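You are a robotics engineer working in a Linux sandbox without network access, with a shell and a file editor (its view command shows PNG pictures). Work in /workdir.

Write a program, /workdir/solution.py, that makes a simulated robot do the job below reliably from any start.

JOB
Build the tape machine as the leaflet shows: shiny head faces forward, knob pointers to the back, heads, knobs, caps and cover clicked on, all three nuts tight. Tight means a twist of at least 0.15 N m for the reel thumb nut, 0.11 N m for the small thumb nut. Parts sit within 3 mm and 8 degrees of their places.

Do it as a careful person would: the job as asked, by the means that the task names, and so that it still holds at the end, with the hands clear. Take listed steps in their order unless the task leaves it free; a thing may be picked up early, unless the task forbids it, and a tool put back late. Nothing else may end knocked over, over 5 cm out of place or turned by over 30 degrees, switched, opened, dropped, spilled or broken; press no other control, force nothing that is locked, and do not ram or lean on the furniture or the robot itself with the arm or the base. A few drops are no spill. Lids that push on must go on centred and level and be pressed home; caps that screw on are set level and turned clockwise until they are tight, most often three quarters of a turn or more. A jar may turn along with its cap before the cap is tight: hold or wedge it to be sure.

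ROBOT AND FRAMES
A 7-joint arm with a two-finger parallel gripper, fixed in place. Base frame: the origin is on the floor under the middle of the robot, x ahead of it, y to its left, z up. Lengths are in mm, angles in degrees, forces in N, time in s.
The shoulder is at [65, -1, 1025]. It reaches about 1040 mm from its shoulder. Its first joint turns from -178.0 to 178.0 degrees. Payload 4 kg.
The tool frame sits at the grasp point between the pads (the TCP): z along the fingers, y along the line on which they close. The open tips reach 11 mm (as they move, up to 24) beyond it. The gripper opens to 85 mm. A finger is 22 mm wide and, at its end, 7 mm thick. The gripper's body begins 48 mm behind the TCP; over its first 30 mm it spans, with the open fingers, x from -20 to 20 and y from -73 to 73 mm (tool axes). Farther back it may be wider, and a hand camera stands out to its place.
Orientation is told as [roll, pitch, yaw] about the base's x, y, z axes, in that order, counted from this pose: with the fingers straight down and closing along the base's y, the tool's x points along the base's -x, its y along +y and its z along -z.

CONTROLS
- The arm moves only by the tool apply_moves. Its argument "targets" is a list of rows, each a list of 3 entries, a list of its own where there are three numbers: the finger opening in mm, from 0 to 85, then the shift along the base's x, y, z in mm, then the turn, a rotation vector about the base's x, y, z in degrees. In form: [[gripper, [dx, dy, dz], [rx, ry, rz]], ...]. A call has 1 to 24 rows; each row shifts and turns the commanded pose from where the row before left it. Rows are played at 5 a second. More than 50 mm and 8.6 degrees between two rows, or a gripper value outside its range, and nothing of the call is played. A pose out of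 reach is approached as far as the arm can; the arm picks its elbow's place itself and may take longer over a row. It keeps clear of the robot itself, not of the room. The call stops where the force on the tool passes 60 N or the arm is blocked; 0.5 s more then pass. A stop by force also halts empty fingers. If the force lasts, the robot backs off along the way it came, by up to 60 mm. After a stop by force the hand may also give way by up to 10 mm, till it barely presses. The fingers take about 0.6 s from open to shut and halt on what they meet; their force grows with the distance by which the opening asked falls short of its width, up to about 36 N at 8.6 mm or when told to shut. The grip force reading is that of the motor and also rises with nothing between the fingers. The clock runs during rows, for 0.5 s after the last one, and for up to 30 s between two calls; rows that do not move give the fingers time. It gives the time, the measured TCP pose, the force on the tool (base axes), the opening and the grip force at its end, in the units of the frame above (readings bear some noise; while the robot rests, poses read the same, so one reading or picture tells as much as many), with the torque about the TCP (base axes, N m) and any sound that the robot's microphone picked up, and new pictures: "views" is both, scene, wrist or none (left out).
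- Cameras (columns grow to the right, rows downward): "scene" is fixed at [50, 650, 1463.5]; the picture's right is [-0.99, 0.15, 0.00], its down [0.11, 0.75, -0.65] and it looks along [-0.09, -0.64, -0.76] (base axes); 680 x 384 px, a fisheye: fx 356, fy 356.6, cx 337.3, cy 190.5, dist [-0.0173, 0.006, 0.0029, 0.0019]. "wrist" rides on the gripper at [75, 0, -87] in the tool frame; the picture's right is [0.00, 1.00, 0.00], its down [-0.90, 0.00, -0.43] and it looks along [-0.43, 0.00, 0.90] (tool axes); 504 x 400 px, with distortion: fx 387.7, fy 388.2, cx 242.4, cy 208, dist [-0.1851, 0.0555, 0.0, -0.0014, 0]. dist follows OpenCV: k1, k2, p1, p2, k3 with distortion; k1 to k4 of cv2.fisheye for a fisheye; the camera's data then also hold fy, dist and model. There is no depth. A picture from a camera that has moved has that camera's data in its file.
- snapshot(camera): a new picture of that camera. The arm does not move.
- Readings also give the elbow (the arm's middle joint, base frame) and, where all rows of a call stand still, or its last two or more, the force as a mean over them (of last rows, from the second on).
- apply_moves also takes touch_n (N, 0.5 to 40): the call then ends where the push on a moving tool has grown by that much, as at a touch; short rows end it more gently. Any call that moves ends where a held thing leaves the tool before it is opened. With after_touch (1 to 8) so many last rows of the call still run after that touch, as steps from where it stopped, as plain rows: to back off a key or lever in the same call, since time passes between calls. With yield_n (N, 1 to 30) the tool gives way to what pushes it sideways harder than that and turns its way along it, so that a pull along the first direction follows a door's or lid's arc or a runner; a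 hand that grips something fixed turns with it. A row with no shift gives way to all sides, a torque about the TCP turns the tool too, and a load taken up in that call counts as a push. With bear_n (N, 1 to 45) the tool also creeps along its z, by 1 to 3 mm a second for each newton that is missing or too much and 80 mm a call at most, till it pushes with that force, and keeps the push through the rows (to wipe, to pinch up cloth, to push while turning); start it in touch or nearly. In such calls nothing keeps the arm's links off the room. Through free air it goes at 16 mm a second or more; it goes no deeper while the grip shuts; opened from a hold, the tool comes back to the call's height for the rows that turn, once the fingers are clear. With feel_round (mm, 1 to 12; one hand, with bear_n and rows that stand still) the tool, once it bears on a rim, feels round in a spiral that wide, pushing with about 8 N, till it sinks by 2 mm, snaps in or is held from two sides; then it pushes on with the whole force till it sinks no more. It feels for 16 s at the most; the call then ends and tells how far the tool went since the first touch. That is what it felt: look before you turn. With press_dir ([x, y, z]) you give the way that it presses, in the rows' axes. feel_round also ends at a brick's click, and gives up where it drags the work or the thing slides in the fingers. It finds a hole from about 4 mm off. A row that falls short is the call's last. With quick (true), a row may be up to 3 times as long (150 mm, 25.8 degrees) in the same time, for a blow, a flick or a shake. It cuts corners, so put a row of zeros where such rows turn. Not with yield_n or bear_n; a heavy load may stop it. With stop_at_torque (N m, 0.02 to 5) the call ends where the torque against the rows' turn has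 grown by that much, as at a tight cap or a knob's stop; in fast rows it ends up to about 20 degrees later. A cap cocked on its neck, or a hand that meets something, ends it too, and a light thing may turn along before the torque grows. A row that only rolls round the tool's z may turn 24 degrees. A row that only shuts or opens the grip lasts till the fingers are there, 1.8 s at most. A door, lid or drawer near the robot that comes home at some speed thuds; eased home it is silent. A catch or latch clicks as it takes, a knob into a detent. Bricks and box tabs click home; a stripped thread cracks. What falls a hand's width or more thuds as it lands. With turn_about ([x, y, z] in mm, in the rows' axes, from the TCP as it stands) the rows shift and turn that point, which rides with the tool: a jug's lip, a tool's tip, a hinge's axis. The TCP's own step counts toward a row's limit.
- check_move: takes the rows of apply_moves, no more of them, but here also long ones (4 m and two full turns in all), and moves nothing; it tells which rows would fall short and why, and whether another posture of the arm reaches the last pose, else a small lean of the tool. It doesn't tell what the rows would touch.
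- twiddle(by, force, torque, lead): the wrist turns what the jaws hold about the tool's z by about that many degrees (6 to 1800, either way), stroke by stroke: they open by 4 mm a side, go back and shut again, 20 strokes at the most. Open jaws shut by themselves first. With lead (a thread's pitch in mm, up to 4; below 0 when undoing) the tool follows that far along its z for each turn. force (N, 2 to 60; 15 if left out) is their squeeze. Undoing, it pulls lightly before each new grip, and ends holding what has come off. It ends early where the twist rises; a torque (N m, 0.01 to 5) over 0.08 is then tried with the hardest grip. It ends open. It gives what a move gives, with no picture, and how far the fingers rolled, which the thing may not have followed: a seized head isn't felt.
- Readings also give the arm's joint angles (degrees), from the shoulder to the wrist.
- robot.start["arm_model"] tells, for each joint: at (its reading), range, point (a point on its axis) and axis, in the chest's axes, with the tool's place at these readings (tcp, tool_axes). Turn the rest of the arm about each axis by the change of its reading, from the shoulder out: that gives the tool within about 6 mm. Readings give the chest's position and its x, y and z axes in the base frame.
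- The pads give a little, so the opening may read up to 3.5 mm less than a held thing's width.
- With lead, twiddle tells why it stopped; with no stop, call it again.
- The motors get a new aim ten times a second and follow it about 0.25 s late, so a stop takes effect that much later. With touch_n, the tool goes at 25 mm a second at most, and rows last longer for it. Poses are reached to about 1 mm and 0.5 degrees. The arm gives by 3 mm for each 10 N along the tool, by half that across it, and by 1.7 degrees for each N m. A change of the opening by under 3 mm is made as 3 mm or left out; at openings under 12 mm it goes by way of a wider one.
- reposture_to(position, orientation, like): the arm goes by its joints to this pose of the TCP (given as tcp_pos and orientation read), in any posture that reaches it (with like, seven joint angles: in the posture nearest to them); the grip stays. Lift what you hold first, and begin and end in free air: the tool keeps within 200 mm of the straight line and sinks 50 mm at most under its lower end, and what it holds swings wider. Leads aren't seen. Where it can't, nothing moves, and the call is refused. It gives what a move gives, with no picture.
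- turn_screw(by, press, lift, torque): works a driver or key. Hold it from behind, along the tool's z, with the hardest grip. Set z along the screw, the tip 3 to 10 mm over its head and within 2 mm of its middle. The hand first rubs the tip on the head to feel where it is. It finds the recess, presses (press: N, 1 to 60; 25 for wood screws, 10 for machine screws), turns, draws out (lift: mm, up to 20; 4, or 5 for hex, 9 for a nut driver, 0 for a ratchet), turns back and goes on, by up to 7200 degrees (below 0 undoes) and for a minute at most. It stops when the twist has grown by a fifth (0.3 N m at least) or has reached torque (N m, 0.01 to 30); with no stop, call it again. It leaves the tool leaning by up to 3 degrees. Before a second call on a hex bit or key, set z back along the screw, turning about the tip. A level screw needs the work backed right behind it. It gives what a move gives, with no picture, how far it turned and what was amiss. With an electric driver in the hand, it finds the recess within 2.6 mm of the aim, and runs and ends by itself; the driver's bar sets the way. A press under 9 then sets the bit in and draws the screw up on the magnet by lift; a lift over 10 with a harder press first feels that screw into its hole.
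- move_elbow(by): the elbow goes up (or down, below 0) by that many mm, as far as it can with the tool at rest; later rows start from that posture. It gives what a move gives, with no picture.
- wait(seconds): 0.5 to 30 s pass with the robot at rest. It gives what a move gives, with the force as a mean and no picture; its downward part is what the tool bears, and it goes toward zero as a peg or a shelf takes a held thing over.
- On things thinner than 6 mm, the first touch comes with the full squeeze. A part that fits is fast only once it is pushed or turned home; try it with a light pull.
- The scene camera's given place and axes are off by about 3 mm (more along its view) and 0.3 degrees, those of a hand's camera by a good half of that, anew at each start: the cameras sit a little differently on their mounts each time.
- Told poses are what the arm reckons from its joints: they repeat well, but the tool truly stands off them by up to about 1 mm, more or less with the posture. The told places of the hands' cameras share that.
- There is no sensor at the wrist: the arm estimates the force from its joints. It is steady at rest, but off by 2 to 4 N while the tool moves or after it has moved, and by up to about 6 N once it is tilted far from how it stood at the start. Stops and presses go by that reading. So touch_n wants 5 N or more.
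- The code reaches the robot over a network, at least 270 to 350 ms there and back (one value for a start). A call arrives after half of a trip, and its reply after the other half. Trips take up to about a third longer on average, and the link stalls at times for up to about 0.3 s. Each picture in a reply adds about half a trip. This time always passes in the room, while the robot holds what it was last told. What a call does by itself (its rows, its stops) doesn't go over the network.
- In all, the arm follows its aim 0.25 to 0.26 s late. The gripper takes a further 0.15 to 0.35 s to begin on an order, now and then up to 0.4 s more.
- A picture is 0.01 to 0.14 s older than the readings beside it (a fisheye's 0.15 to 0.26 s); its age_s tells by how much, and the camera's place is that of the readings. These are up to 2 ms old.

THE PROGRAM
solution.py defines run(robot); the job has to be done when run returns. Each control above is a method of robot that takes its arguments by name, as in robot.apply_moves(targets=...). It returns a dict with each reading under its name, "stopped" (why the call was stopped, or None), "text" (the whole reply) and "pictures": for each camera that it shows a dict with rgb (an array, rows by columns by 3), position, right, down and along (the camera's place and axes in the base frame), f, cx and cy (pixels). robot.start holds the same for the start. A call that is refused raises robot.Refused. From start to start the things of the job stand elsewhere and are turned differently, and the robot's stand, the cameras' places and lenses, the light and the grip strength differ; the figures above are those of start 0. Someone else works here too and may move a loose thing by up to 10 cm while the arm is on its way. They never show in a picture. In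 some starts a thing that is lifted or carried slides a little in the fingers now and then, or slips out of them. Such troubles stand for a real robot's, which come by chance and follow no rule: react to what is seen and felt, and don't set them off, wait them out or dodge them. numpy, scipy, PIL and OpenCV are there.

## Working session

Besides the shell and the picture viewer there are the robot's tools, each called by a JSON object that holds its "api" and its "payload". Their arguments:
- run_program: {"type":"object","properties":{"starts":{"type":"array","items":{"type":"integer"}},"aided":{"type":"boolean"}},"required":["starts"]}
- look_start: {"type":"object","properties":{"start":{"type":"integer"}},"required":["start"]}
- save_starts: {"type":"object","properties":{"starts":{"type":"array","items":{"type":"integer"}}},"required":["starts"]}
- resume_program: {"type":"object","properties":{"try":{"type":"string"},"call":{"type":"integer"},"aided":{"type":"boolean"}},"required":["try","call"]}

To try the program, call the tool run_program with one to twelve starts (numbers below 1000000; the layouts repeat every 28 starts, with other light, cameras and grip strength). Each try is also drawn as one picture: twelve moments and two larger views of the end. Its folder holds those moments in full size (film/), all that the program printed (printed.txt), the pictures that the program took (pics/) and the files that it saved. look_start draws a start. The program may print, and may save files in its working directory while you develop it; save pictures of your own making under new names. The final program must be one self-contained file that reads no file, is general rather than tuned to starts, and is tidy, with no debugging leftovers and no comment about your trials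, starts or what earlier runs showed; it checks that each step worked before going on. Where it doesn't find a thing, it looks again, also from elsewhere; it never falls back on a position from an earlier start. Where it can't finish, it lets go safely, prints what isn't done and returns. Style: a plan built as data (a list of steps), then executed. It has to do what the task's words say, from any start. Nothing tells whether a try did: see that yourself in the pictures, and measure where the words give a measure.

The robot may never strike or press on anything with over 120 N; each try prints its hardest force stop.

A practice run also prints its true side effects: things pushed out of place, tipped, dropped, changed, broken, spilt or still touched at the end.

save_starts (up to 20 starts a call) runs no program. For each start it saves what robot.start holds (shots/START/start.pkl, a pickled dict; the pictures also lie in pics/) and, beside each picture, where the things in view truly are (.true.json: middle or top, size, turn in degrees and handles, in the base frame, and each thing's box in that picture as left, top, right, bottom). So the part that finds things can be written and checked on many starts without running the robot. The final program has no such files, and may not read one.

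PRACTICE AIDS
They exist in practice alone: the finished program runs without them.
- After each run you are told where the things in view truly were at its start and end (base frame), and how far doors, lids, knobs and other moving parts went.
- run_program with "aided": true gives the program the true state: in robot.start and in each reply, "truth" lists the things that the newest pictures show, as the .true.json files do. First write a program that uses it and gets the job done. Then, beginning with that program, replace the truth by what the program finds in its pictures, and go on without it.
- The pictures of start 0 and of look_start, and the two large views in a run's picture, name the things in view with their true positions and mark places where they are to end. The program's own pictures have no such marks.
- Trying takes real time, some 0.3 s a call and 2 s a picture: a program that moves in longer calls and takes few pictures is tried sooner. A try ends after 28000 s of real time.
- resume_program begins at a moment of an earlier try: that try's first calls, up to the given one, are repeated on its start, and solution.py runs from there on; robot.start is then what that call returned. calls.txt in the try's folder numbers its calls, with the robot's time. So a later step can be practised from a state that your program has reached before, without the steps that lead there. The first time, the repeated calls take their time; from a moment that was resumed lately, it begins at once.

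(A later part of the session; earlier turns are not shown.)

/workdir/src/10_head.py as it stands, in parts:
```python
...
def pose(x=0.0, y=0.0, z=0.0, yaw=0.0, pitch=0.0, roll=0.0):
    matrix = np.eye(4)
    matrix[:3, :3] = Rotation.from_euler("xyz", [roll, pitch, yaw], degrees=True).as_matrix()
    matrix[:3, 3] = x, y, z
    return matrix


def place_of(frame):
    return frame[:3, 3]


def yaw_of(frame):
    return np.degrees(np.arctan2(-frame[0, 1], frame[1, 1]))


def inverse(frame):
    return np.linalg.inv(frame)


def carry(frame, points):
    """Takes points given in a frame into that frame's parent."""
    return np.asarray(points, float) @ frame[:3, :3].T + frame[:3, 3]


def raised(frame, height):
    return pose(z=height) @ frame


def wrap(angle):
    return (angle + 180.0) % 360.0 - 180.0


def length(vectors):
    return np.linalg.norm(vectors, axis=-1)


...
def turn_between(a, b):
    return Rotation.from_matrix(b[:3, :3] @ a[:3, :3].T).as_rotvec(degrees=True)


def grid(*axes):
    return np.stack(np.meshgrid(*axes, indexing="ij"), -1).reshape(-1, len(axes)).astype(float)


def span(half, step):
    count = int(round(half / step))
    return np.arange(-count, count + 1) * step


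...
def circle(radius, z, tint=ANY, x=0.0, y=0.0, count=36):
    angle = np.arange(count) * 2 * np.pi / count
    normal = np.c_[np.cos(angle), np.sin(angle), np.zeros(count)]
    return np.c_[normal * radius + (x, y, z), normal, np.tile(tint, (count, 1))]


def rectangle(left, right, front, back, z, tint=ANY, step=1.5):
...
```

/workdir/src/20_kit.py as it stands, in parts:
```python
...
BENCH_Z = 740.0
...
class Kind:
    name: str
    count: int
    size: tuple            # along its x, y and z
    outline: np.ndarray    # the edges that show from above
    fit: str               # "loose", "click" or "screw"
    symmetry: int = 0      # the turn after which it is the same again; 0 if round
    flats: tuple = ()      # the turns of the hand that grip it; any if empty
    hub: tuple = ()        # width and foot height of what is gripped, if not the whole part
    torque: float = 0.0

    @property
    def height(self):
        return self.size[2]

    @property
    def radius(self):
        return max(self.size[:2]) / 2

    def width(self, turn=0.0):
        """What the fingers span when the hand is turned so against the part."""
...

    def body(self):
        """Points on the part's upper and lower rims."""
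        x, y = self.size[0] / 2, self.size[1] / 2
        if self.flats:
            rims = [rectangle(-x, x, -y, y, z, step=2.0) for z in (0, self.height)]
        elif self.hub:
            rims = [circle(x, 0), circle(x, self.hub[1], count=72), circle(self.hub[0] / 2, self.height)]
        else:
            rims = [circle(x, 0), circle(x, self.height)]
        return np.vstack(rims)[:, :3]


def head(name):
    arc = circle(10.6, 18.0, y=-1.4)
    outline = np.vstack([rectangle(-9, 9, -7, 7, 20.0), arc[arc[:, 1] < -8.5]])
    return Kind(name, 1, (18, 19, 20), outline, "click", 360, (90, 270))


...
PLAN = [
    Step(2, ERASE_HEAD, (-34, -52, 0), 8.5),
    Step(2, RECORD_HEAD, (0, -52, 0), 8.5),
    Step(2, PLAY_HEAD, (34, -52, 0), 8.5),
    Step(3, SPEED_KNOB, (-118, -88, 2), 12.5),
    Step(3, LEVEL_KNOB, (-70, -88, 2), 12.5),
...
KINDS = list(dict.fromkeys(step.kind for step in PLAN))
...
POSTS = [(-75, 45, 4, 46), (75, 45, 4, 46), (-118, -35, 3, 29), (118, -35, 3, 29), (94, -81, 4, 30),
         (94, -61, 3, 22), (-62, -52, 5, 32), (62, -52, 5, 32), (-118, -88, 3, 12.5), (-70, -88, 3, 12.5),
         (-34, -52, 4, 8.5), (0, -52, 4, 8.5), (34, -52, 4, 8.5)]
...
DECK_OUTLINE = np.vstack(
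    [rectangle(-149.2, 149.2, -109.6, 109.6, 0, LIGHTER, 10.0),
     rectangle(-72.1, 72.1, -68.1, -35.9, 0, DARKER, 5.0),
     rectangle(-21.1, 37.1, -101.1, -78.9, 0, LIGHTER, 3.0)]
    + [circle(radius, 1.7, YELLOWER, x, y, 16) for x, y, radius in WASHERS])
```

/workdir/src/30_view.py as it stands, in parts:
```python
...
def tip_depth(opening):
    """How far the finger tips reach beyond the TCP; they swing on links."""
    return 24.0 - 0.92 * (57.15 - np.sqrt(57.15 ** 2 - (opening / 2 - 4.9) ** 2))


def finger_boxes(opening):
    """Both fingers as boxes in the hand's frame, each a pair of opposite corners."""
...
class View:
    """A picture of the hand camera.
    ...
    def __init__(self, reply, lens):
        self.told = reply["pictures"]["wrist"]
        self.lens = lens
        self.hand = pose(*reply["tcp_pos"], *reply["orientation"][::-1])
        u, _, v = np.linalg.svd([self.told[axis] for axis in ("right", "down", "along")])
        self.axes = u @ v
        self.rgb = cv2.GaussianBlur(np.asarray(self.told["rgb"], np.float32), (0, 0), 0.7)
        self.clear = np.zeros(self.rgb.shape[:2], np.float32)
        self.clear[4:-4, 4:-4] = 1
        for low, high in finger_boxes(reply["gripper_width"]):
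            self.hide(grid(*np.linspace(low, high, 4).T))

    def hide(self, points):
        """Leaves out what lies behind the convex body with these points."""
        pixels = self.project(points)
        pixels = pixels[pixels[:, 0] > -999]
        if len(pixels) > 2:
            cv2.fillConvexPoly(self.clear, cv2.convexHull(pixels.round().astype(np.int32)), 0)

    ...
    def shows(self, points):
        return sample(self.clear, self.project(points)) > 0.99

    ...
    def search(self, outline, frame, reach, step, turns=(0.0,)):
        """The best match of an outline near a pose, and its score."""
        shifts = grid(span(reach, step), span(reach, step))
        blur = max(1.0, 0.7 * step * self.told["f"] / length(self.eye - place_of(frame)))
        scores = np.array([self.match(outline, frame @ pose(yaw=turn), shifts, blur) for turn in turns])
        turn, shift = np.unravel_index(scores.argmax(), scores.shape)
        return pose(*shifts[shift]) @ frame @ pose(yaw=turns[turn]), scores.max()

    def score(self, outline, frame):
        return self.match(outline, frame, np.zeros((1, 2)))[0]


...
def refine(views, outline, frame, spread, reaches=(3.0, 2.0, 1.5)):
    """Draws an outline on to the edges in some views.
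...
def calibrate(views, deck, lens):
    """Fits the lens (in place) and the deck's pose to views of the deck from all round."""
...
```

View /workdir/v/a.jpg

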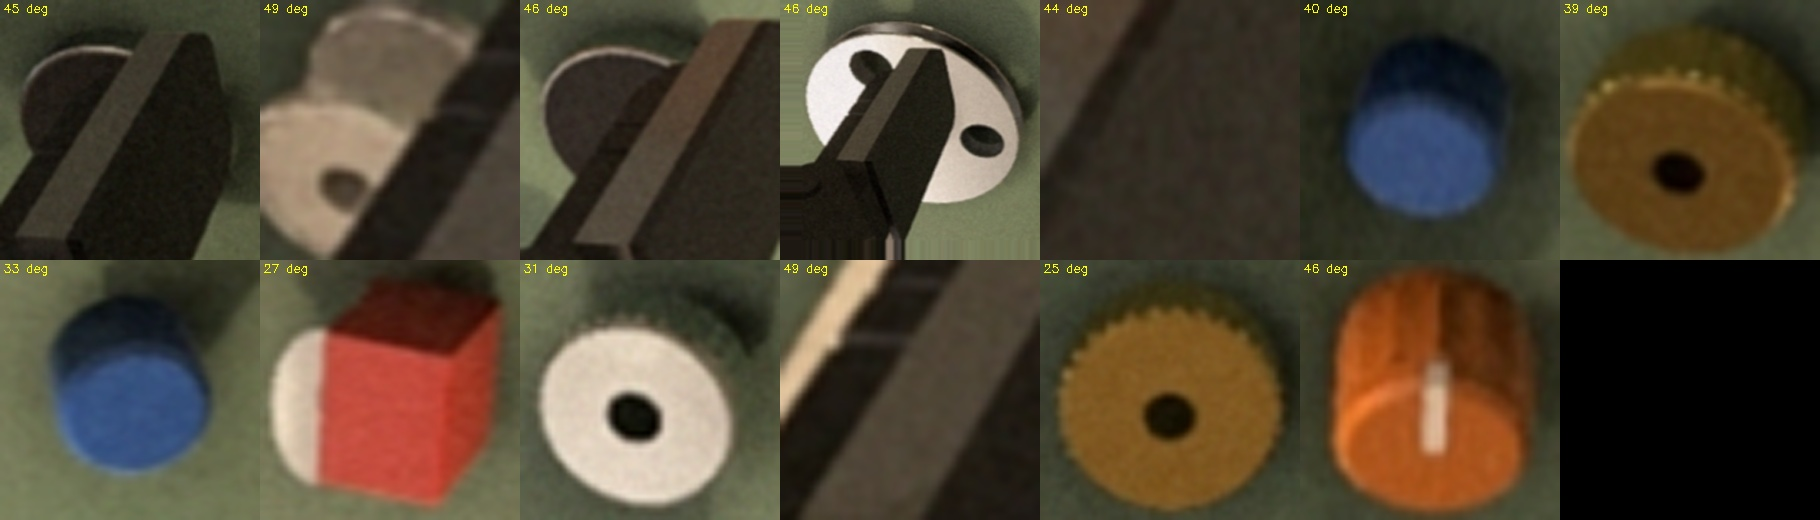

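```bash
cd /workdir; df -h . | tail -1; sed -i 's/self.hide(grid(\*np.linspace(low, high, 4).T))/self.hide(carry(self.hand, grid(*np.linspace(low - 1, high + 1, 4).T)))/' src/30_view.py
cat > src/50_arm.py <<'E'
# ---------------------------------------------------------------- the arm

SHOULDER = np.array([60.0, 0.0, 1025.0])
WRIST = (0.0, 0.0, 309.5)
NEAREST, FARTHEST = 262.0, 716.0      # how far the wrist may be from the shoulder
BODY_BOXES = np.array([[(-38, -66, 62), (38, 66, 145)],        # gripper
                       [(-102, -26, 74), (-20, 26, 125)],      # hand camera
                       [(-85, -48, 135), (47, 48, 200)],       # flange
                       [(-47, -47, 200), (47, 47, 350)]], float)


class Trouble(Exception):
    """Something did not go as it should."""


def bearing(point):
    return np.degrees(np.arctan2(point[1] - SHOULDER[1], point[0] - SHOULDER[0]))


def distance_out(point):
    return length(point[:2] - SHOULDER[:2])


def around(radius, angle, z):
    return np.array([*(SHOULDER[:2] + radius * np.array([np.cos(np.radians(angle)), np.sin(np.radians(angle))])), z])


def stretch(hand):
    return length(carry(hand, WRIST) - SHOULDER)


def reachable(hand):
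    return NEAREST <= stretch(hand) <= FARTHEST


def twist_of(hand):
    """The hand's turn against the arm; the last joint has its stops at 0 and 360."""
    return (yaw_of(hand) - bearing(place_of(hand))) % 360


def eased(hand):
    """A pose in free air, leaned outward or inward as far as the arm needs to reach it."""
    outward = pose(*place_of(hand), bearing(place_of(hand)))
    way = -1 if stretch(hand) > FARTHEST else 1
    for lean in np.arange(0, 50, 0.5):
        leaned = outward @ pose(pitch=way * lean) @ inverse(outward) @ hand
        if reachable(leaned):
            break
    return leaned


def clearance(hand, opening, obstacles):
    """The least distance between the hand and any obstacle point; below 0 inside."""
    points = carry(inverse(hand), obstacles[length(obstacles[:, :2] - hand[:2, 3]) < 330])
    boxes = np.vstack([finger_boxes(opening), BODY_BOXES])
    room = np.r_[np.zeros(len(boxes) - len(BODY_BOXES)), np.full(len(BODY_BOXES), 4.0)]
    points = points[(np.abs(points[:, :2]) < 130).all(1) & (points[:, 2] > -55)]
    if not len(points):
        return 30.0
    beyond = np.maximum(boxes[:, None, 0] - points, points - boxes[:, None, 1])
    distances = length(np.maximum(beyond, 0)) + np.minimum(beyond.max(-1), 0)
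    return min(30.0, (distances.min(1) - room).min())


class Arm:
    def __init__(self, robot):
        self.robot = robot
        self.reply = robot.start
        self.opening = min(85.0, self.width)
        self.lens = np.zeros(10)

    @property
    def hand(self):
        return pose(*self.reply["tcp_pos"], *self.reply["orientation"][::-1])

    @property
    def width(self):
        return self.reply["gripper_width"]

    def call(self, control, **arguments):
        self.reply = getattr(self.robot, control)(**arguments)
        return self.reply

    def rows(self, poses, step):
        rows, last = [], self.hand
        for target in poses:
            shift, turn = place_of(target) - place_of(last), turn_between(last, target)
            count = int(max(length(shift) / step, length(turn) / 8.4)) + 1
            rows += [[float(self.opening), (shift / count).tolist(), (turn / count).tolist()]] * count
            last = target
        return rows

    def still(self, count):
        return [[float(self.opening), [0, 0, 0], [0, 0, 0]]] * count

    def move(self, *poses, step=48.0, rest=0, look=False, **options):
        """Goes straight through some poses; a stop ends the move."""
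        rows = self.rows(poses, step) + self.still(rest + 2 * look)
        for first in range(0, len(rows), 24):
            views = "wrist" if look and first + 24 >= len(rows) else "none"
            self.call("apply_moves", targets=rows[first:first + 24], views=views, **options)
            if self.reply["stopped"]:
                break
        return self.view() if look else self.reply

    def view(self):
        if "wrist" not in (self.reply.get("pictures") or {}):
            self.reply = {**self.reply, "pictures": self.robot.snapshot(camera="wrist")["pictures"]}
        return View(self.reply, self.lens)

    def set_fingers(self, opening, look=False):
        self.opening = float(np.clip(opening, 0, 85))
        self.call("apply_moves", targets=self.still(3), views="wrist" if look else "none")
        return self.view() if look else self.reply

    def settle(self, target, tolerance=0.15):
        for _ in range(3):
            if length(place_of(self.hand) - place_of(target)) < tolerance:
                break
            self.move(target, rest=1)

    def unfold(self, height):
        """Brings the arm into its plain posture, the elbow up, in free air."""
        x, y, _ = place_of(self.hand)
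        self.move(eased(pose(x, y, max(height, self.hand[2, 3]), yaw_of(self.hand))))
        angle = bearing((x, y))
        self.call("reposture_to", position=around(400, angle, height).tolist(),
                  orientation=[0, 0, wrap(angle + 180)], like=[angle, 15, 0, 80, 0, 85, 0])

    def polar(self, hand, twist):
        roll, pitch, _ = Rotation.from_matrix(hand[:3, :3]).as_euler("xyz", degrees=True)
        return np.array([distance_out(place_of(hand)), bearing(place_of(hand)), hand[2, 3], twist, pitch, roll])

    def route(self, goal, height, inner=None):
        """The poses on a way to a goal: up to a height, round the arm's foot, and down."""
        def whole(hand):
            return Rotation.from_matrix(hand[:3, :3]).as_euler("xyz", degrees=True)[2] - bearing(place_of(hand))

        joint = self.reply["joint angles"][6] + 180
        start = self.polar(self.hand, joint + wrap(whole(self.hand) - joint))
        end = self.polar(goal, whole(goal) % 360)
        stations = np.array([start, start, start, end, end, end])
        stations[1:-1, 2] = np.maximum(stations[1:-1, 2], height)
        if inner:
            stations[2:4, 0] = np.minimum(stations[2:4, 0], inner)
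        poses = []
        for a, b in zip(stations, stations[1:]):
            shift, change = b - a, np.abs(b - a)
            far = length([change[0], change[2], np.radians(change[1]) * max(a[0], b[0])])
            count = int(np.ceil(max(far / 46, length([shift[1] + shift[3], shift[4], shift[5]]) / 8) - 1e-3))
            for radius, angle, z, twist, pitch, roll in np.linspace(a, b, count + 1)[1:]:
                poses.append(eased(pose(*around(radius, angle, z), angle + twist, pitch, roll)))
        return poses[:-1] + [goal]


E
cat > dev/rec.py <<'E'

# ---- dev only
import pickle, time, os, traceback
np.set_printoptions(suppress=True,precision=2,linewidth=200)
class Rec:
    def __init__(s,robot,verbose=False):
        s.r=robot; s.start=robot.start; s.Refused=robot.Refused; s.n=0; s.truth={}; s.verbose=verbose
        s.f=open('calls.log','w'); s.p=open('replies.pkl','wb'); s.keep('start',{},robot.start)
    def keep(s,name,kw,r):
        for t in r.get('truth',[]) or []: s.truth[(t['name'],tuple(t['centre']))]=t
        q=dict(r); q['pictures']={k:{**v,'rgb':cv2.imencode('.jpg',np.ascontiguousarray(v['rgb']),[1,97,cv2.IMWRITE_JPEG_SAMPLING_FACTOR,cv2.IMWRITE_JPEG_SAMPLING_FACTOR_444])[1]} for k,v in (r.get('pictures') or {}).items() if k=='wrist'}
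        pickle.dump((s.n,name,kw,q),s.p); s.p.flush()
        k={a:b for a,b in kw.items() if a not in('targets','views')}
        if 'targets' in kw: k['d']=np.round(np.sum([t[1] for t in kw['targets']],0),1).tolist(); k['g']=round(kw['targets'][-1][0],1); k['n']=len(kw['targets'])
        known=('t:','tcp_pos','orientation','force:','mean force','torque:','gripper_width','finger_force','joint angles','elbow','chest','joints allow','pictures')
        ex=' | '.join(l for l in r.get('text','').split('\n') if l and not l.startswith(known))
        line=f"{s.n} t{r.get('t')} {name.replace('apply_moves','mv')} {k} -> {r.get('tcp_pos')} {r.get('orientation')} F{r.get('force')} w{r.get('gripper_width')} ff{r.get('finger_force')} {'PIC ' if q['pictures'] else ''}{ex}".replace("'",'').replace(', ',',')
        s.f.write(line+'\n'); s.f.flush()
        if s.verbose: print(line)
    def note(s,*a): s.f.write('## '+' '.join(map(str,a))+'\n'); s.f.flush()
    def __getattr__(s,name):
        def f(**kw):
            r=getattr(s.r,name)(**kw); s.n+=1; s.keep(name,kw,r); return r
        return f
E
cat > dev/e1.py <<'E'
def run(robot):
    rb=Rec(robot); a=Arm(rb)
    T={t['name']:t for t in rb.truth.values()}; c=T['tape machine chassis']; deck=pose(*c['centre'][:2],DECK_Z,c['yaw'])
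    a.opening=0; a.unfold(1100); V=[]
    def aim(p,dist,yaw,pitch):
        h=pose(0,0,0,yaw,pitch); return pose(*(p-carry(h,np.array([-75,0,87])+dist*np.array([.43,0,-.903]))),yaw,pitch)
    b=bearing(place_of(deck))
    for tw,pitch,dist,(x,y) in ((180,25,400,(0,0)),(120,0,260,(-50,-30)),(50,0,300,(0,-20)),(90,15,240,(40,-40)),(180,-10,280,(0,-20)),(250,0,200,(10,-60)),(310,0,300,(0,-20))):
        V.append(a.move(*a.route(eased(aim(carry(deck,(x,y,0)),dist,b+tw,pitch)),900),look=True))
    deck=calibrate(V,deck,a.lens); print(a.lens,place_of(deck),yaw_of(deck))
    pickle.dump((a.lens,deck,rb.truth),open('/workdir/dev/state.pkl','wb')); print('state at',rb.n)
    rb.verbose=True
    h=pose(520,-400,790,150); a.move(*a.route(pose(560,-220,790,150),900))
    h=pose(560,-220,790,150); a.settle(h)
    for k in range(3): a.call('apply_moves',targets=[[0,[.3,0,0],[0,0,0]]])
    a.call('apply_moves',targets=a.still(2))
    for g in (0,24,58):
        a.set_fingers(g)
        a.move(raised(h,-45),touch_n=6,step=2); a.call('wait',seconds=.5); a.call('apply_moves',targets=a.still(3),bear_n=5);a.call('apply_moves',targets=a.still(6),bear_n=20); a.call('apply_moves',targets=[[g,[0,0,3],[0,0,0]]]); a.move(h)
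E
cat > mk.sh <<'E'
#!/bin/bash
# ./mk.sh [dev files...] : src + dev files -> solution.py
cd /workdir; cat src/*.py "$@" > solution.py; python3 -m py_compile solution.py
E
chmod +x mk.sh; ./mk.sh dev/rec.py dev/e1.py
```

```text
/dev/vda        252G  1.5G   80G   2% /
```

{"api": "run_program", "payload": {"starts": [11], "aided": true}}

```text
start 11: the program ran to its end; ended at 78 s after 37 calls; force stops 0; side effects: td chassis is still touched; picture: runs/006_start11/film.png
truly, at the start (base frame, mm): tape machine chassis middle [455.0, -30.0, 792.0], turned -90.0 degrees; reel platter middle [638.0, 191.0, 745.0], turned -128.0 degrees; full reel middle [567.0, 332.0, 752.0], turned -139.0 degrees; guide roller middle [435.0, 177.0, 749.0], turned 79.0 degrees; reel platter middle [404.0, -312.0, 745.0], turned -148.0 degrees; empty reel middle [469.0, -454.0, 752.0], turned 145.0 degrees; guide roller middle [272.0, -295.0, 749.0], turned -26.0 degrees; rubber pinch roller middle [302.0, -418.0, 749.0], turned 64.0 degrees; roller cap middle [618.0, 106.0, 746.0], turned -68.0 degrees; reel thumb nut middle [657.0, -3.0, 747.0], turned -36.0 degrees; roller cap middle [559.0, -321.0, 746.0], turned 113.0 degrees; level knob middle [674.0, -87.0, 749.0], turned 107.0 degrees; erase head middle [385.0, 187.0, 750.0], turned 147.0 degrees; record head middle [508.0, -257.0, 750.0], turned -136.0 degrees; playback head middle [617.0, 57.0, 750.0], turned -21.0 degrees; small thumb nut middle [330.0, -353.0, 746.0], turned 11.0 degrees
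truly, at the end (base frame, mm): tape machine chassis middle [455.0, -30.0, 792.0], turned -90.0 degrees; reel platter middle [638.0, 191.0, 745.0], turned -128.0 degrees; full reel middle [567.0, 332.0, 752.0], turned -139.0 degrees; reel platter middle [404.0, -312.0, 745.0], turned -148.0 degrees; empty reel middle [469.0, -454.0, 752.0], turned 145.0 degrees; guide roller middle [272.0, -295.0, 749.0], turned -26.0 degrees; rubber pinch roller middle [302.0, -418.0, 749.0], turned 64.0 degrees; roller cap middle [559.0, -321.0, 746.0], turned 113.0 degrees; record head middle [508.0, -257.0, 750.0], turned -136.0 degrees; small thumb nut middle [330.0, -353.0, 746.0], turned 11.0 degrees; head cover middle [303.0, 28.0, 745.0], turned -99.0 degrees; tape machine leaflet middle [820.0, -19.0, 873.0], turned -84.0 degrees
 lies on the rows line,as far along as the tool got
19 t51.0 wait {seconds: 0.5} -> [561.4,-219.2,778.3] [-0.1,0.2,149.8] F[-0.9,-1.1,0.9] w0.0 ff27.0 
20 t52.5 mv {bear_n: 5,d: [0,0,0],g: 0.0,n: 3} -> [561.5,-219.3,778.2] [-0.3,0.2,149.9] F[-1.2,0.4,4.0] w0.0 ff27.5 
21 t54.5 mv {bear_n: 20,d: [0,0,0],g: 0.0,n: 6} -> [561.7,-219.1,777.9] [-0.9,0.5,150.1] F[-6.4,2.2,19.7] w0.0 ff27.3 
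22 t55.5 mv {d: [0,0,3],g: 0,n: 1} -> [561.6,-220.5,778.1] [-0.7,0.4,150.2] F[-4.7,0.9,14.0] w0.0 ff27.4 
23 t56.7 mv {d: [-1.6,0.5,11.9],g: 0.0,n: 1} -> [559.0,-219.2,781.4] [0.5,-0.3,149.7] F[0.2,0.5,1.5] w0.0 ff27.3 
24 t58.5 mv {d: [0,0,0],g: 24.0,n: 3} -> [559.1,-219.7,781.6] [0.5,-0.3,149.7] F[0.9,-1.1,1.4] w23.4 ff0.1 
25 t60.3 mv {touch_n: 6,d: [0.9,-0.3,-36.6],g: 24.0,n: 19} -> [559.5,-220.5,777.8] [0.5,-0.4,149.7] F[0.4,-2.0,2.1] w23.4 ff0.1 stopped in row 5: the force on the tool changed by as much as was asked; the commanded pose now lies on the rows line,as far along as the tool got
26 t61.6 wait {seconds: 0.5} -> [559.3,-220.4,778.0] [0.6,-0.3,149.6] F[1.4,-3.3,1.2] w23.4 ff0.2 
27 t63.0 mv {bear_n: 5,d: [0,0,0],g: 24.0,n: 3} -> [559.9,-220.3,777.1] [0.4,-0.3,149.7] F[0.9,-3.3,3.4] w23.4 ff0.1 
28 t65.0 mv {bear_n: 20,d: [0,0,0],g: 24.0,n: 6} -> [561.0,-220.4,763.9] [0.1,-0.1,149.6] F[-2.9,-1.1,19.7] w24.1 ff0.2 
29 t66.1 mv {d: [0,0,3],g: 24,n: 1} -> [561.0,-220.5,763.9] [0.1,0.0,149.6] F[-0.5,-1.0,15.4] w24.1 ff0.2 
30 t67.1 mv {d: [-1.0,0.5,26.1],g: 24.0,n: 1} -> [558.4,-220.0,781.4] [0.4,-0.3,150.0] F[1.0,-3.9,1.1] w23.4 ff0.1 
31 t69.3 mv {d: [0,0,0],g: 58.0,n: 3} -> [555.5,-227.9,781.8] [0.4,-0.3,149.6] F[-1.2,-11.8,1.2] w56.7 ff0.0 
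32 t70.8 mv {touch_n: 6,d: [4.5,7.9,-36.8],g: 58.0,n: 19} -> [555.9,-228.3,781.1] [0.2,-0.2,149.6] F[-0.4,-2.7,2.2] w58.4 ff0.0 stopped in row 3: the force on the tool changed by as much as was asked; the commanded pose now lies on the rows line,as far along as the tool got
33 t72.2 wait {seconds: 0.5} -> [555.9,-228.3,781.2] [0.3,-0.1,149.6] F[-0.8,-3.0,1.2] w58.4 ff0.0 
34 t73.6 mv {bear_n: 5,d: [0,0,0],g: 58.0,n: 3} -> [556.5,-228.4,779.9] [0.2,0.0,149.6] F[0.2,-3.4,3.0] w58.4 ff0.1 
35 t75.6 mv {bear_n: 20,d: [0,0,0],g: 58.0,n: 6} -> [556.6,-228.6,778.5] [-1.2,0.2,150.0] F[-7.5,-0.8,21.1] w59.1 ff2.3 
36 t76.6 mv {d: [0,0,3],g: 58,n: 1} -> [556.3,-228.9,778.8] [-0.9,-0.1,149.8] F[-3.5,-2.8,14.7] w58.8 ff1.5 
37 t77.7 mv {d: [3.7,8.9,11.2],g: 58.0,n: 1} -> [557.0,-228.0,780.6] [1.2,0.2,149.3] F[-1.5,-12.3,1.5] w56.7 ff0.1
```

```bash
cd /workdir; head -22 runs/006_start11/calls.log | cut -c1-220; head -3 runs/006_start11/printed.txt
```

```text
0 t0.0 start {} -> [498.5,-8.8,1062.2] [0.0,0.0,0.0] F[0.0,0.0,0.0] w85.0 ff0.0 PIC 
1 t1.4 mv {d: [-0.0,0.0,37.8],g: 0.0,n: 1} -> [498.5,-8.9,1099.8] [0.0,-0.2,0.0] F[-0.3,0.5,1.1] w0.0 ff27.4 
2 t10.3 reposture_to {position: [459.91947606538406,-8.025750032783078,1100.0],orientation: [0,0,np.float64(178.85031884082554)],like: [np.float64(-1.149681159174458),15,0,80,0,85,0]} -> [460.3,-8.2,1100.2] [-0.1,-0.2,17
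3 t12.4 mv {d: [-33.2,-19.7,-12.7],g: 0.0,n: 6} -> [427.0,-27.6,1087.3] [-0.2,25.0,175.3] F[-0.8,-1.0,1.8] w0.0 ff27.8 PIC 
4 t15.6 mv {d: [13.9,14.4,-141.5],g: 0.0,n: 11} -> [440.5,-13.8,945.7] [0.3,0.4,115.8] F[-0.2,-0.5,0.6] w0.0 ff27.8 PIC 
5 t18.8 mv {d: [-43.2,-54.8,36.2],g: 0.0,n: 11} -> [397.1,-68.1,982.2] [-0.2,-0.5,45.8] F[0.3,0.4,1.1] w0.0 ff27.9 PIC 
6 t21.4 mv {d: [18.4,4.4,-51.6],g: 0.0,n: 8} -> [416.1,-63.4,930.2] [0.1,15.2,85.6] F[-0.9,-0.3,0.6] w0.0 ff27.5 PIC 
7 t25.2 mv {d: [92.2,27.8,23.2],g: 0.0,n: 14} -> [507.8,-36.2,953.2] [0.0,-9.9,175.6] F[-0.3,0.0,0.7] w0.0 ff27.4 PIC 
8 t28.6 mv {d: [-108.3,6.2,-61.6],g: 0.0,n: 12} -> [399.6,-29.3,891.3] [0.1,-0.1,-114.6] F[-0.1,0.2,0.3] w0.0 ff27.2 PIC 
9 t31.8 mv {d: [3.9,43.2,90.6],g: 0.0,n: 11} -> [403.8,14.0,981.9] [0.0,0.3,-54.1] F[-0.4,-0.5,0.5] w0.0 ff28.2 PIC 
10 t38.8 mv {d: [156.2,-234.0,-191.9],g: 0.0,n: 23} -> [560.2,-220.7,789.9] [-0.3,-0.2,150.1] F[-0.8,-1.2,2.6] w0.0 ff27.6 
11 t40.0 mv {d: [-0.2,0.7,0.1],g: 0.0,n: 2} -> [560.2,-219.9,790.0] [0.2,-0.1,150.1] F[0.5,-0.3,1.8] w0.0 ff27.7 
12 t41.3 mv {d: [-0.2,-0.1,0.0],g: 0.0,n: 2} -> [560.1,-220.0,789.9] [0.2,-0.1,150.1] F[0.4,-0.3,1.9] w0.0 ff27.7 
13 t42.3 mv {d: [0.3,0.0,0.0],g: 0,n: 1} -> [560.1,-220.0,789.9] [0.2,-0.1,150.1] F[0.5,-0.3,1.8] w0.0 ff28.1 
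14 t43.3 mv {d: [0.3,0.0,0.0],g: 0,n: 1} -> [560.1,-220.0,789.9] [0.2,-0.1,150.1] F[0.4,-0.3,1.8] w0.0 ff27.1 
15 t44.4 mv {d: [0.3,0.0,0.0],g: 0,n: 1} -> [560.1,-220.0,789.9] [0.2,-0.1,150.1] F[0.5,-0.4,1.9] w0.0 ff27.4 
16 t45.6 mv {d: [0,0,0],g: 0.0,n: 2} -> [560.1,-220.0,789.9] [0.2,-0.1,150.1] F[0.5,-0.4,1.8] w0.0 ff27.7 
17 t47.0 mv {d: [0,0,0],g: 0.0,n: 3} -> [560.1,-220.0,789.9] [0.2,-0.1,150.1] F[0.5,-0.3,1.8] w0.0 ff28.0 
18 t49.7 mv {touch_n: 6,d: [-0.1,0.0,-44.9],g: 0.0,n: 23} -> [561.2,-219.2,778.2] [-0.2,0.1,149.9] F[-1.1,-1.2,1.1] w0.0 ff27.6 stopped in row 9: the force on the tool changed by as much as was asked; the commanded pose 
19 t51.0 wait {seconds: 0.5} -> [561.4,-219.2,778.3] [-0.1,0.2,149.8] F[-0.9,-1.1,0.9] w0.0 ff27.0 
20 t52.5 mv {bear_n: 5,d: [0,0,0],g: 0.0,n: 3} -> [561.5,-219.3,778.2] [-0.3,0.2,149.9] F[-1.2,0.4,4.0] w0.0 ff27.5 
21 t54.5 mv {bear_n: 20,d: [0,0,0],g: 0.0,n: 6} -> [561.7,-219.1,777.9] [-0.9,0.5,150.1] F[-6.4,2.2,19.7] w0.0 ff27.3 
[ 2.91 -1.19 -2.17  0.06 -0.    0.05 -0.2  -0.32 -1.05 -0.24] [455.34 -30.64 797.97] -89.96530460716231
state at 9
10 t38.8 mv {d: [156.2,-234.0,-191.9],g: 0.0,n: 23} -> [560.2,-220.7,789.9] [-0.3,-0.2,150.1] F[-0.8,-1.2,2.6] w0.0 ff27.6 
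```

```bash
cd /workdir
python3 - <<'E'
import re
s=open('src/20_kit.py').read()
s=s.replace('''    torque: float = 0.0

''','''    torque: float = 0.0
    middle: float = 0.0    # how far along y its middle lies from its bore

''',1)
s=s.replace('''            rims = [rectangle(-x, x, -y, y, z, step=2.0) for z in (0, self.height)]''','''            rims = [rectangle(-x, x, self.middle - y, self.middle + y, z, step=2.0) for z in (0, self.height)]''')
s=s.replace('''    def body(self):''','''    def hold(self, turn, lean=0.0):
        """The hand's pose in the part's frame when it grips it, turned and leaned so."""
        foot = self.hub[1] if self.hub else 0.0
        wall = self.height - foot
        sine, cosine = np.sin(np.radians(lean)), np.cos(np.radians(lean))
        corner = 11 * cosine - min(11 * cosine, 0.25 * wall * cosine / max(abs(sine), 1e-6))
        return (pose(0, self.middle, foot + max(2.0, wall - 14) + 11 * abs(sine), turn)
                @ pose(x=-np.sign(lean) * corner, pitch=lean) @ pose(z=tip_depth(self.width(turn))))

    def body(self):''')
s=s.replace('"click", 360, (90, 270))','"click", 360, (0, 90, 180, 270), middle=-2.5)')
open('src/20_kit.py','w').write(s)
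E
cat > src/60_bench.py <<'E'
# ---------------------------------------------------------------- what stands on the bench

LEAFLET_HALF, LEAFLET_DEPTH, LEAFLET_HEIGHT = 212.0, 193.0, 266.0
LEAFLET_LEAN = 135.0     # how far its top lies behind its foot, which is its frame's x axis

CHASSIS_POINTS = np.vstack(
    [rectangle(-162, 162, -112, 112, z, step=5.0)[:, :3] for z in (-50, -32, -15, 2)]
    + [circle(radius, z, x=x, y=y, count=6)[:, :3] for x, y, radius, height in POSTS
       for z in np.arange(height, 0, -10)])
LEAFLET_POINTS = np.vstack(
    [[(x, foot + (LEAFLET_LEAN - foot) * share, LEAFLET_HEIGHT * share)
      for x, share in grid(span(LEAFLET_HALF, 13.25), np.linspace(0, 1, 22))] for foot in (0, LEAFLET_DEPTH)])


@dataclass(eq=False)
class Part:
    kind: Kind
    frame: np.ndarray

    def points(self):
        return carry(self.frame, self.kind.body())


@dataclass
class Bench:
    deck: np.ndarray = None
    leaflet: np.ndarray = None
    loose: list = field(default_factory=list)
    built: list = field(default_factory=list)

    def seat(self, step):
        return self.deck @ pose(*step.seat)

    def mounted(self):
        return [Part(step.kind, self.seat(step)) for step in self.built]

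    def obstacles(self, but=None):
        clouds = [part.points() for part in self.loose + self.mounted() if part is not but]
        for frame, points in ((self.deck, CHASSIS_POINTS), (self.leaflet, LEAFLET_POINTS)):
            if frame is not None:
                clouds.append(carry(frame, points))
        return np.vstack(clouds + [np.zeros((0, 3))])


E
cat > dev/e2.py <<'E'
def run(robot):
    rb=Rec(robot); a=Arm(rb); B=Bench()
    lens,B.deck,truth=pickle.load(open('/workdir/dev/state.pkl','rb')); a.lens[:]=lens
    for t in truth.values():
        k=[q for q in KINDS if q.name==t['name']]
        if k: B.loose.append(Part(k[0],pose(*t['centre'][:2],BENCH_Z,t['yaw'])@pose(y=-k[0].middle)))
        if 'leaflet' in t['name']: B.leaflet=pose(*t['centre'][:2],BENCH_Z,t['yaw'])@pose(y=-96.5)
    print(len(B.loose))
    def room(h,w,O): return min(clearance(raised(h,z),w,O) for z in (0,12,30))
    def cost(h,w,O): return -min(room(h,w,O),10)+max(0,abs(twist_of(h)-180)-60)/25+(100 if not reachable(h) else 0)
    def travel(h,**k): return a.move(*a.route(h,895),**k)
    def bear(n,rows=4,**k): return a.call('apply_moves',targets=a.still(rows),bear_n=n,**k)
    for step in PLAN:
        k=step.kind; part=[p for p in B.loose if p.kind is k][0]; O=B.obstacles(part); seat=B.seat(step)
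        rb.note(step)
        turns=k.flats or np.arange(0,360,10)
        cp=[cost(part.frame@k.hold(t),k.width(t)+10,O) for t in turns]; cq=[cost(seat@k.hold(t),k.width(t)+7,O) for t in turns]
        if k.symmetry: tp=tq=turns[np.argmin(np.add(cp,cq))]
        else: tp=turns[np.argmin(cp)]; tq=turns[np.argmin(cq)]
        w=k.width(tp); a.opening=w+12
        v=travel(raised(part.frame@k.hold(tp),65),look=True)
        f,s=v.search(k.outline,part.frame,6,.7,span(8,4) if k.symmetry else (0,)); f=refine([v],k.outline,f,(2,2,0,5*bool(k.symmetry)))
        g=f@k.hold(tp); rb.note('found',place_of(f)-place_of(part.frame),s,'room',room(g,w+10,O),room(seat@k.hold(tq),w+7,O))
        a.move(raised(g,12)); v2=a.move(g,step=6,look=True)
        f2=refine([v2],k.outline,f,(2,2,0,5*bool(k.symmetry))); f3=refine([v,v2],k.outline,f,(2,2,2,5*bool(k.symmetry)))
        rb.note('near',place_of(f2)-place_of(f),place_of(f3)-place_of(f),'hand err',place_of(a.hand)-place_of(g))
        v3=a.set_fingers(0,look=True)
        f4=refine([v3],k.outline,f2,(2,2,0,5*bool(k.symmetry)),(5,3,2,1.5)); held=inverse(a.hand)@f4
        rb.note('held',place_of(held),wrap(yaw_of(held)+tp),v3.score(k.outline,f4))
        B.loose.remove(part)
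        if not k.symmetry: held=held@pose(yaw=tp-tq)
        goal=seat@k.hold(tq); up=step.entry-step.seat[2]
        v=travel(raised(goal,up+50),look=True)
        f5=refine([v],k.outline,v.hand@held,(2,2,0,5*bool(k.symmetry)),(5,3,2,1.5)); h5=inverse(v.hand)@f5
        v.hide(carry(f5,k.body()))
        for p in B.mounted(): v.hide(p.points())
        d=refine([v],DECK_OUTLINE,B.deck,(1,1,0,.2))
        rb.note('carried',place_of(h5)-place_of(held),v.score(k.outline,f5),'deck',place_of(d)-place_of(B.deck),v.shows(carry(d,DECK_OUTLINE[:,:3])).sum())
        seat=d@pose(*step.seat); goal=seat@inverse(held)
        goal=pose(*place_of(goal),yaw_of(goal)); goal=pose(*(place_of(seat)-place_of(goal@held)))@goal
        def rel(tag): rb.note(tag,place_of(inverse(seat)@a.hand@held))
        a.move(raised(goal,up+10)); a.move(raised(goal,up+3),step=4); a.settle(raised(goal,up+3),.3); rel('over')
        a.move(raised(goal,-4),step=2,touch_n=6); rel('touch')
        bear(10); rel('bear')
        if a.hand[2,3]-goal[2,3]>up-2.5 and k.fit!='screw':
            bear(12,feel_round=3); rel('felt')
        if k.fit=='click':
            bear(25,6); rel('25'); bear(40,6); rel('40')
        if k.fit=='screw':
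            bear(4)
            for i in range(4):
                a.call('twiddle',by=1800,lead=1.0,torque=k.torque*1.4,force=20); rel('tw')
                if a.reply['stopped']: break
            a.opening=w+8
        else:
            bear(2,6); rel('eased')
        a.set_fingers(w+7)
        v=a.move(raised(a.hand,45),look=True)
        f,s=v.search(k.outline,seat,4,.5); f=refine([v],k.outline,f,(2,2,0,5*bool(k.symmetry))); rb.note('result',place_of(inverse(seat)@f),s)
        B.built.append(step)
    a.move(raised(a.hand,100))
    travel(pose(455,-30,1000,180),look=True)
E
./mk.sh dev/rec.py dev/e2.py
```

```text
(no output)
```

{"api": "resume_program", "payload": {"try": "006_start11", "call": 9, "aided": true}}

```text
start 11: the program ran to its end; ended at 1206 s after 300 calls; force stops 3, the hardest at 60 N; side effects: none; picture: runs/007_start11/film.png
truly, at the start (base frame, mm): tape machine chassis middle [455.0, -30.0, 792.0], turned -90.0 degrees; reel platter middle [638.0, 191.0, 745.0], turned -128.0 degrees; full reel middle [567.0, 332.0, 752.0], turned -139.0 degrees; guide roller middle [435.0, 177.0, 749.0], turned 79.0 degrees; reel platter middle [404.0, -312.0, 745.0], turned -148.0 degrees; empty reel middle [469.0, -454.0, 752.0], turned 145.0 degrees; guide roller middle [272.0, -295.0, 749.0], turned -26.0 degrees; rubber pinch roller middle [302.0, -418.0, 749.0], turned 64.0 degrees; roller cap middle [618.0, 106.0, 746.0], turned -68.0 degrees; reel thumb nut middle [657.0, -3.0, 747.0], turned -36.0 degrees; roller cap middle [559.0, -321.0, 746.0], turned 113.0 degrees; level knob middle [674.0, -87.0, 749.0], turned 107.0 degrees; erase head middle [385.0, 187.0, 750.0], turned 147.0 degrees; record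 head middle [508.0, -257.0, 750.0], turned -136.0 degrees; playback head middle [617.0, 57.0, 750.0], turned -21.0 degrees; small thumb nut middle [330.0, -353.0, 746.0], turned 11.0 degrees
truly, at the end (base frame, mm): tape machine chassis middle [455.0, -30.0, 792.0], turned -90.0 degrees; full reel middle [500.0, 46.0, 822.0], turned 130.0 degrees; guide roller middle [420.0, 88.0, 809.0], turned -41.0 degrees; reel platter middle [500.0, -104.0, 805.0], turned -119.0 degrees; empty reel middle [500.0, -105.0, 822.0], turned 110.0 degrees; guide roller middle [420.0, -148.0, 809.0], turned -2.0 degrees; rubber pinch roller middle [374.0, -124.0, 809.0], turned -177.0 degrees; reel thumb nut middle [500.0, -105.0, 841.0], turned -65.0 degrees; roller cap middle [420.0, 88.0, 825.0], turned -92.0 degrees; speed knob middle [367.0, 88.0, 808.0], turned -86.0 degrees; reel thumb nut middle [500.0, 45.0, 841.0], turned -4.0 degrees; roller cap middle [420.0, -148.0, 825.0], turned 112.0 degrees; level knob middle [367.0, 40.0, 809.0], turned -89.0 degrees; erase head middle [401.0, 4.0, 808.0], turned -90.0 degrees; record head middle [401.0, -30.0, 808.0], turned -91.0 degrees; playback head middle [401.0, -64.0, 808.0], turned -90.0 degrees
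18
```

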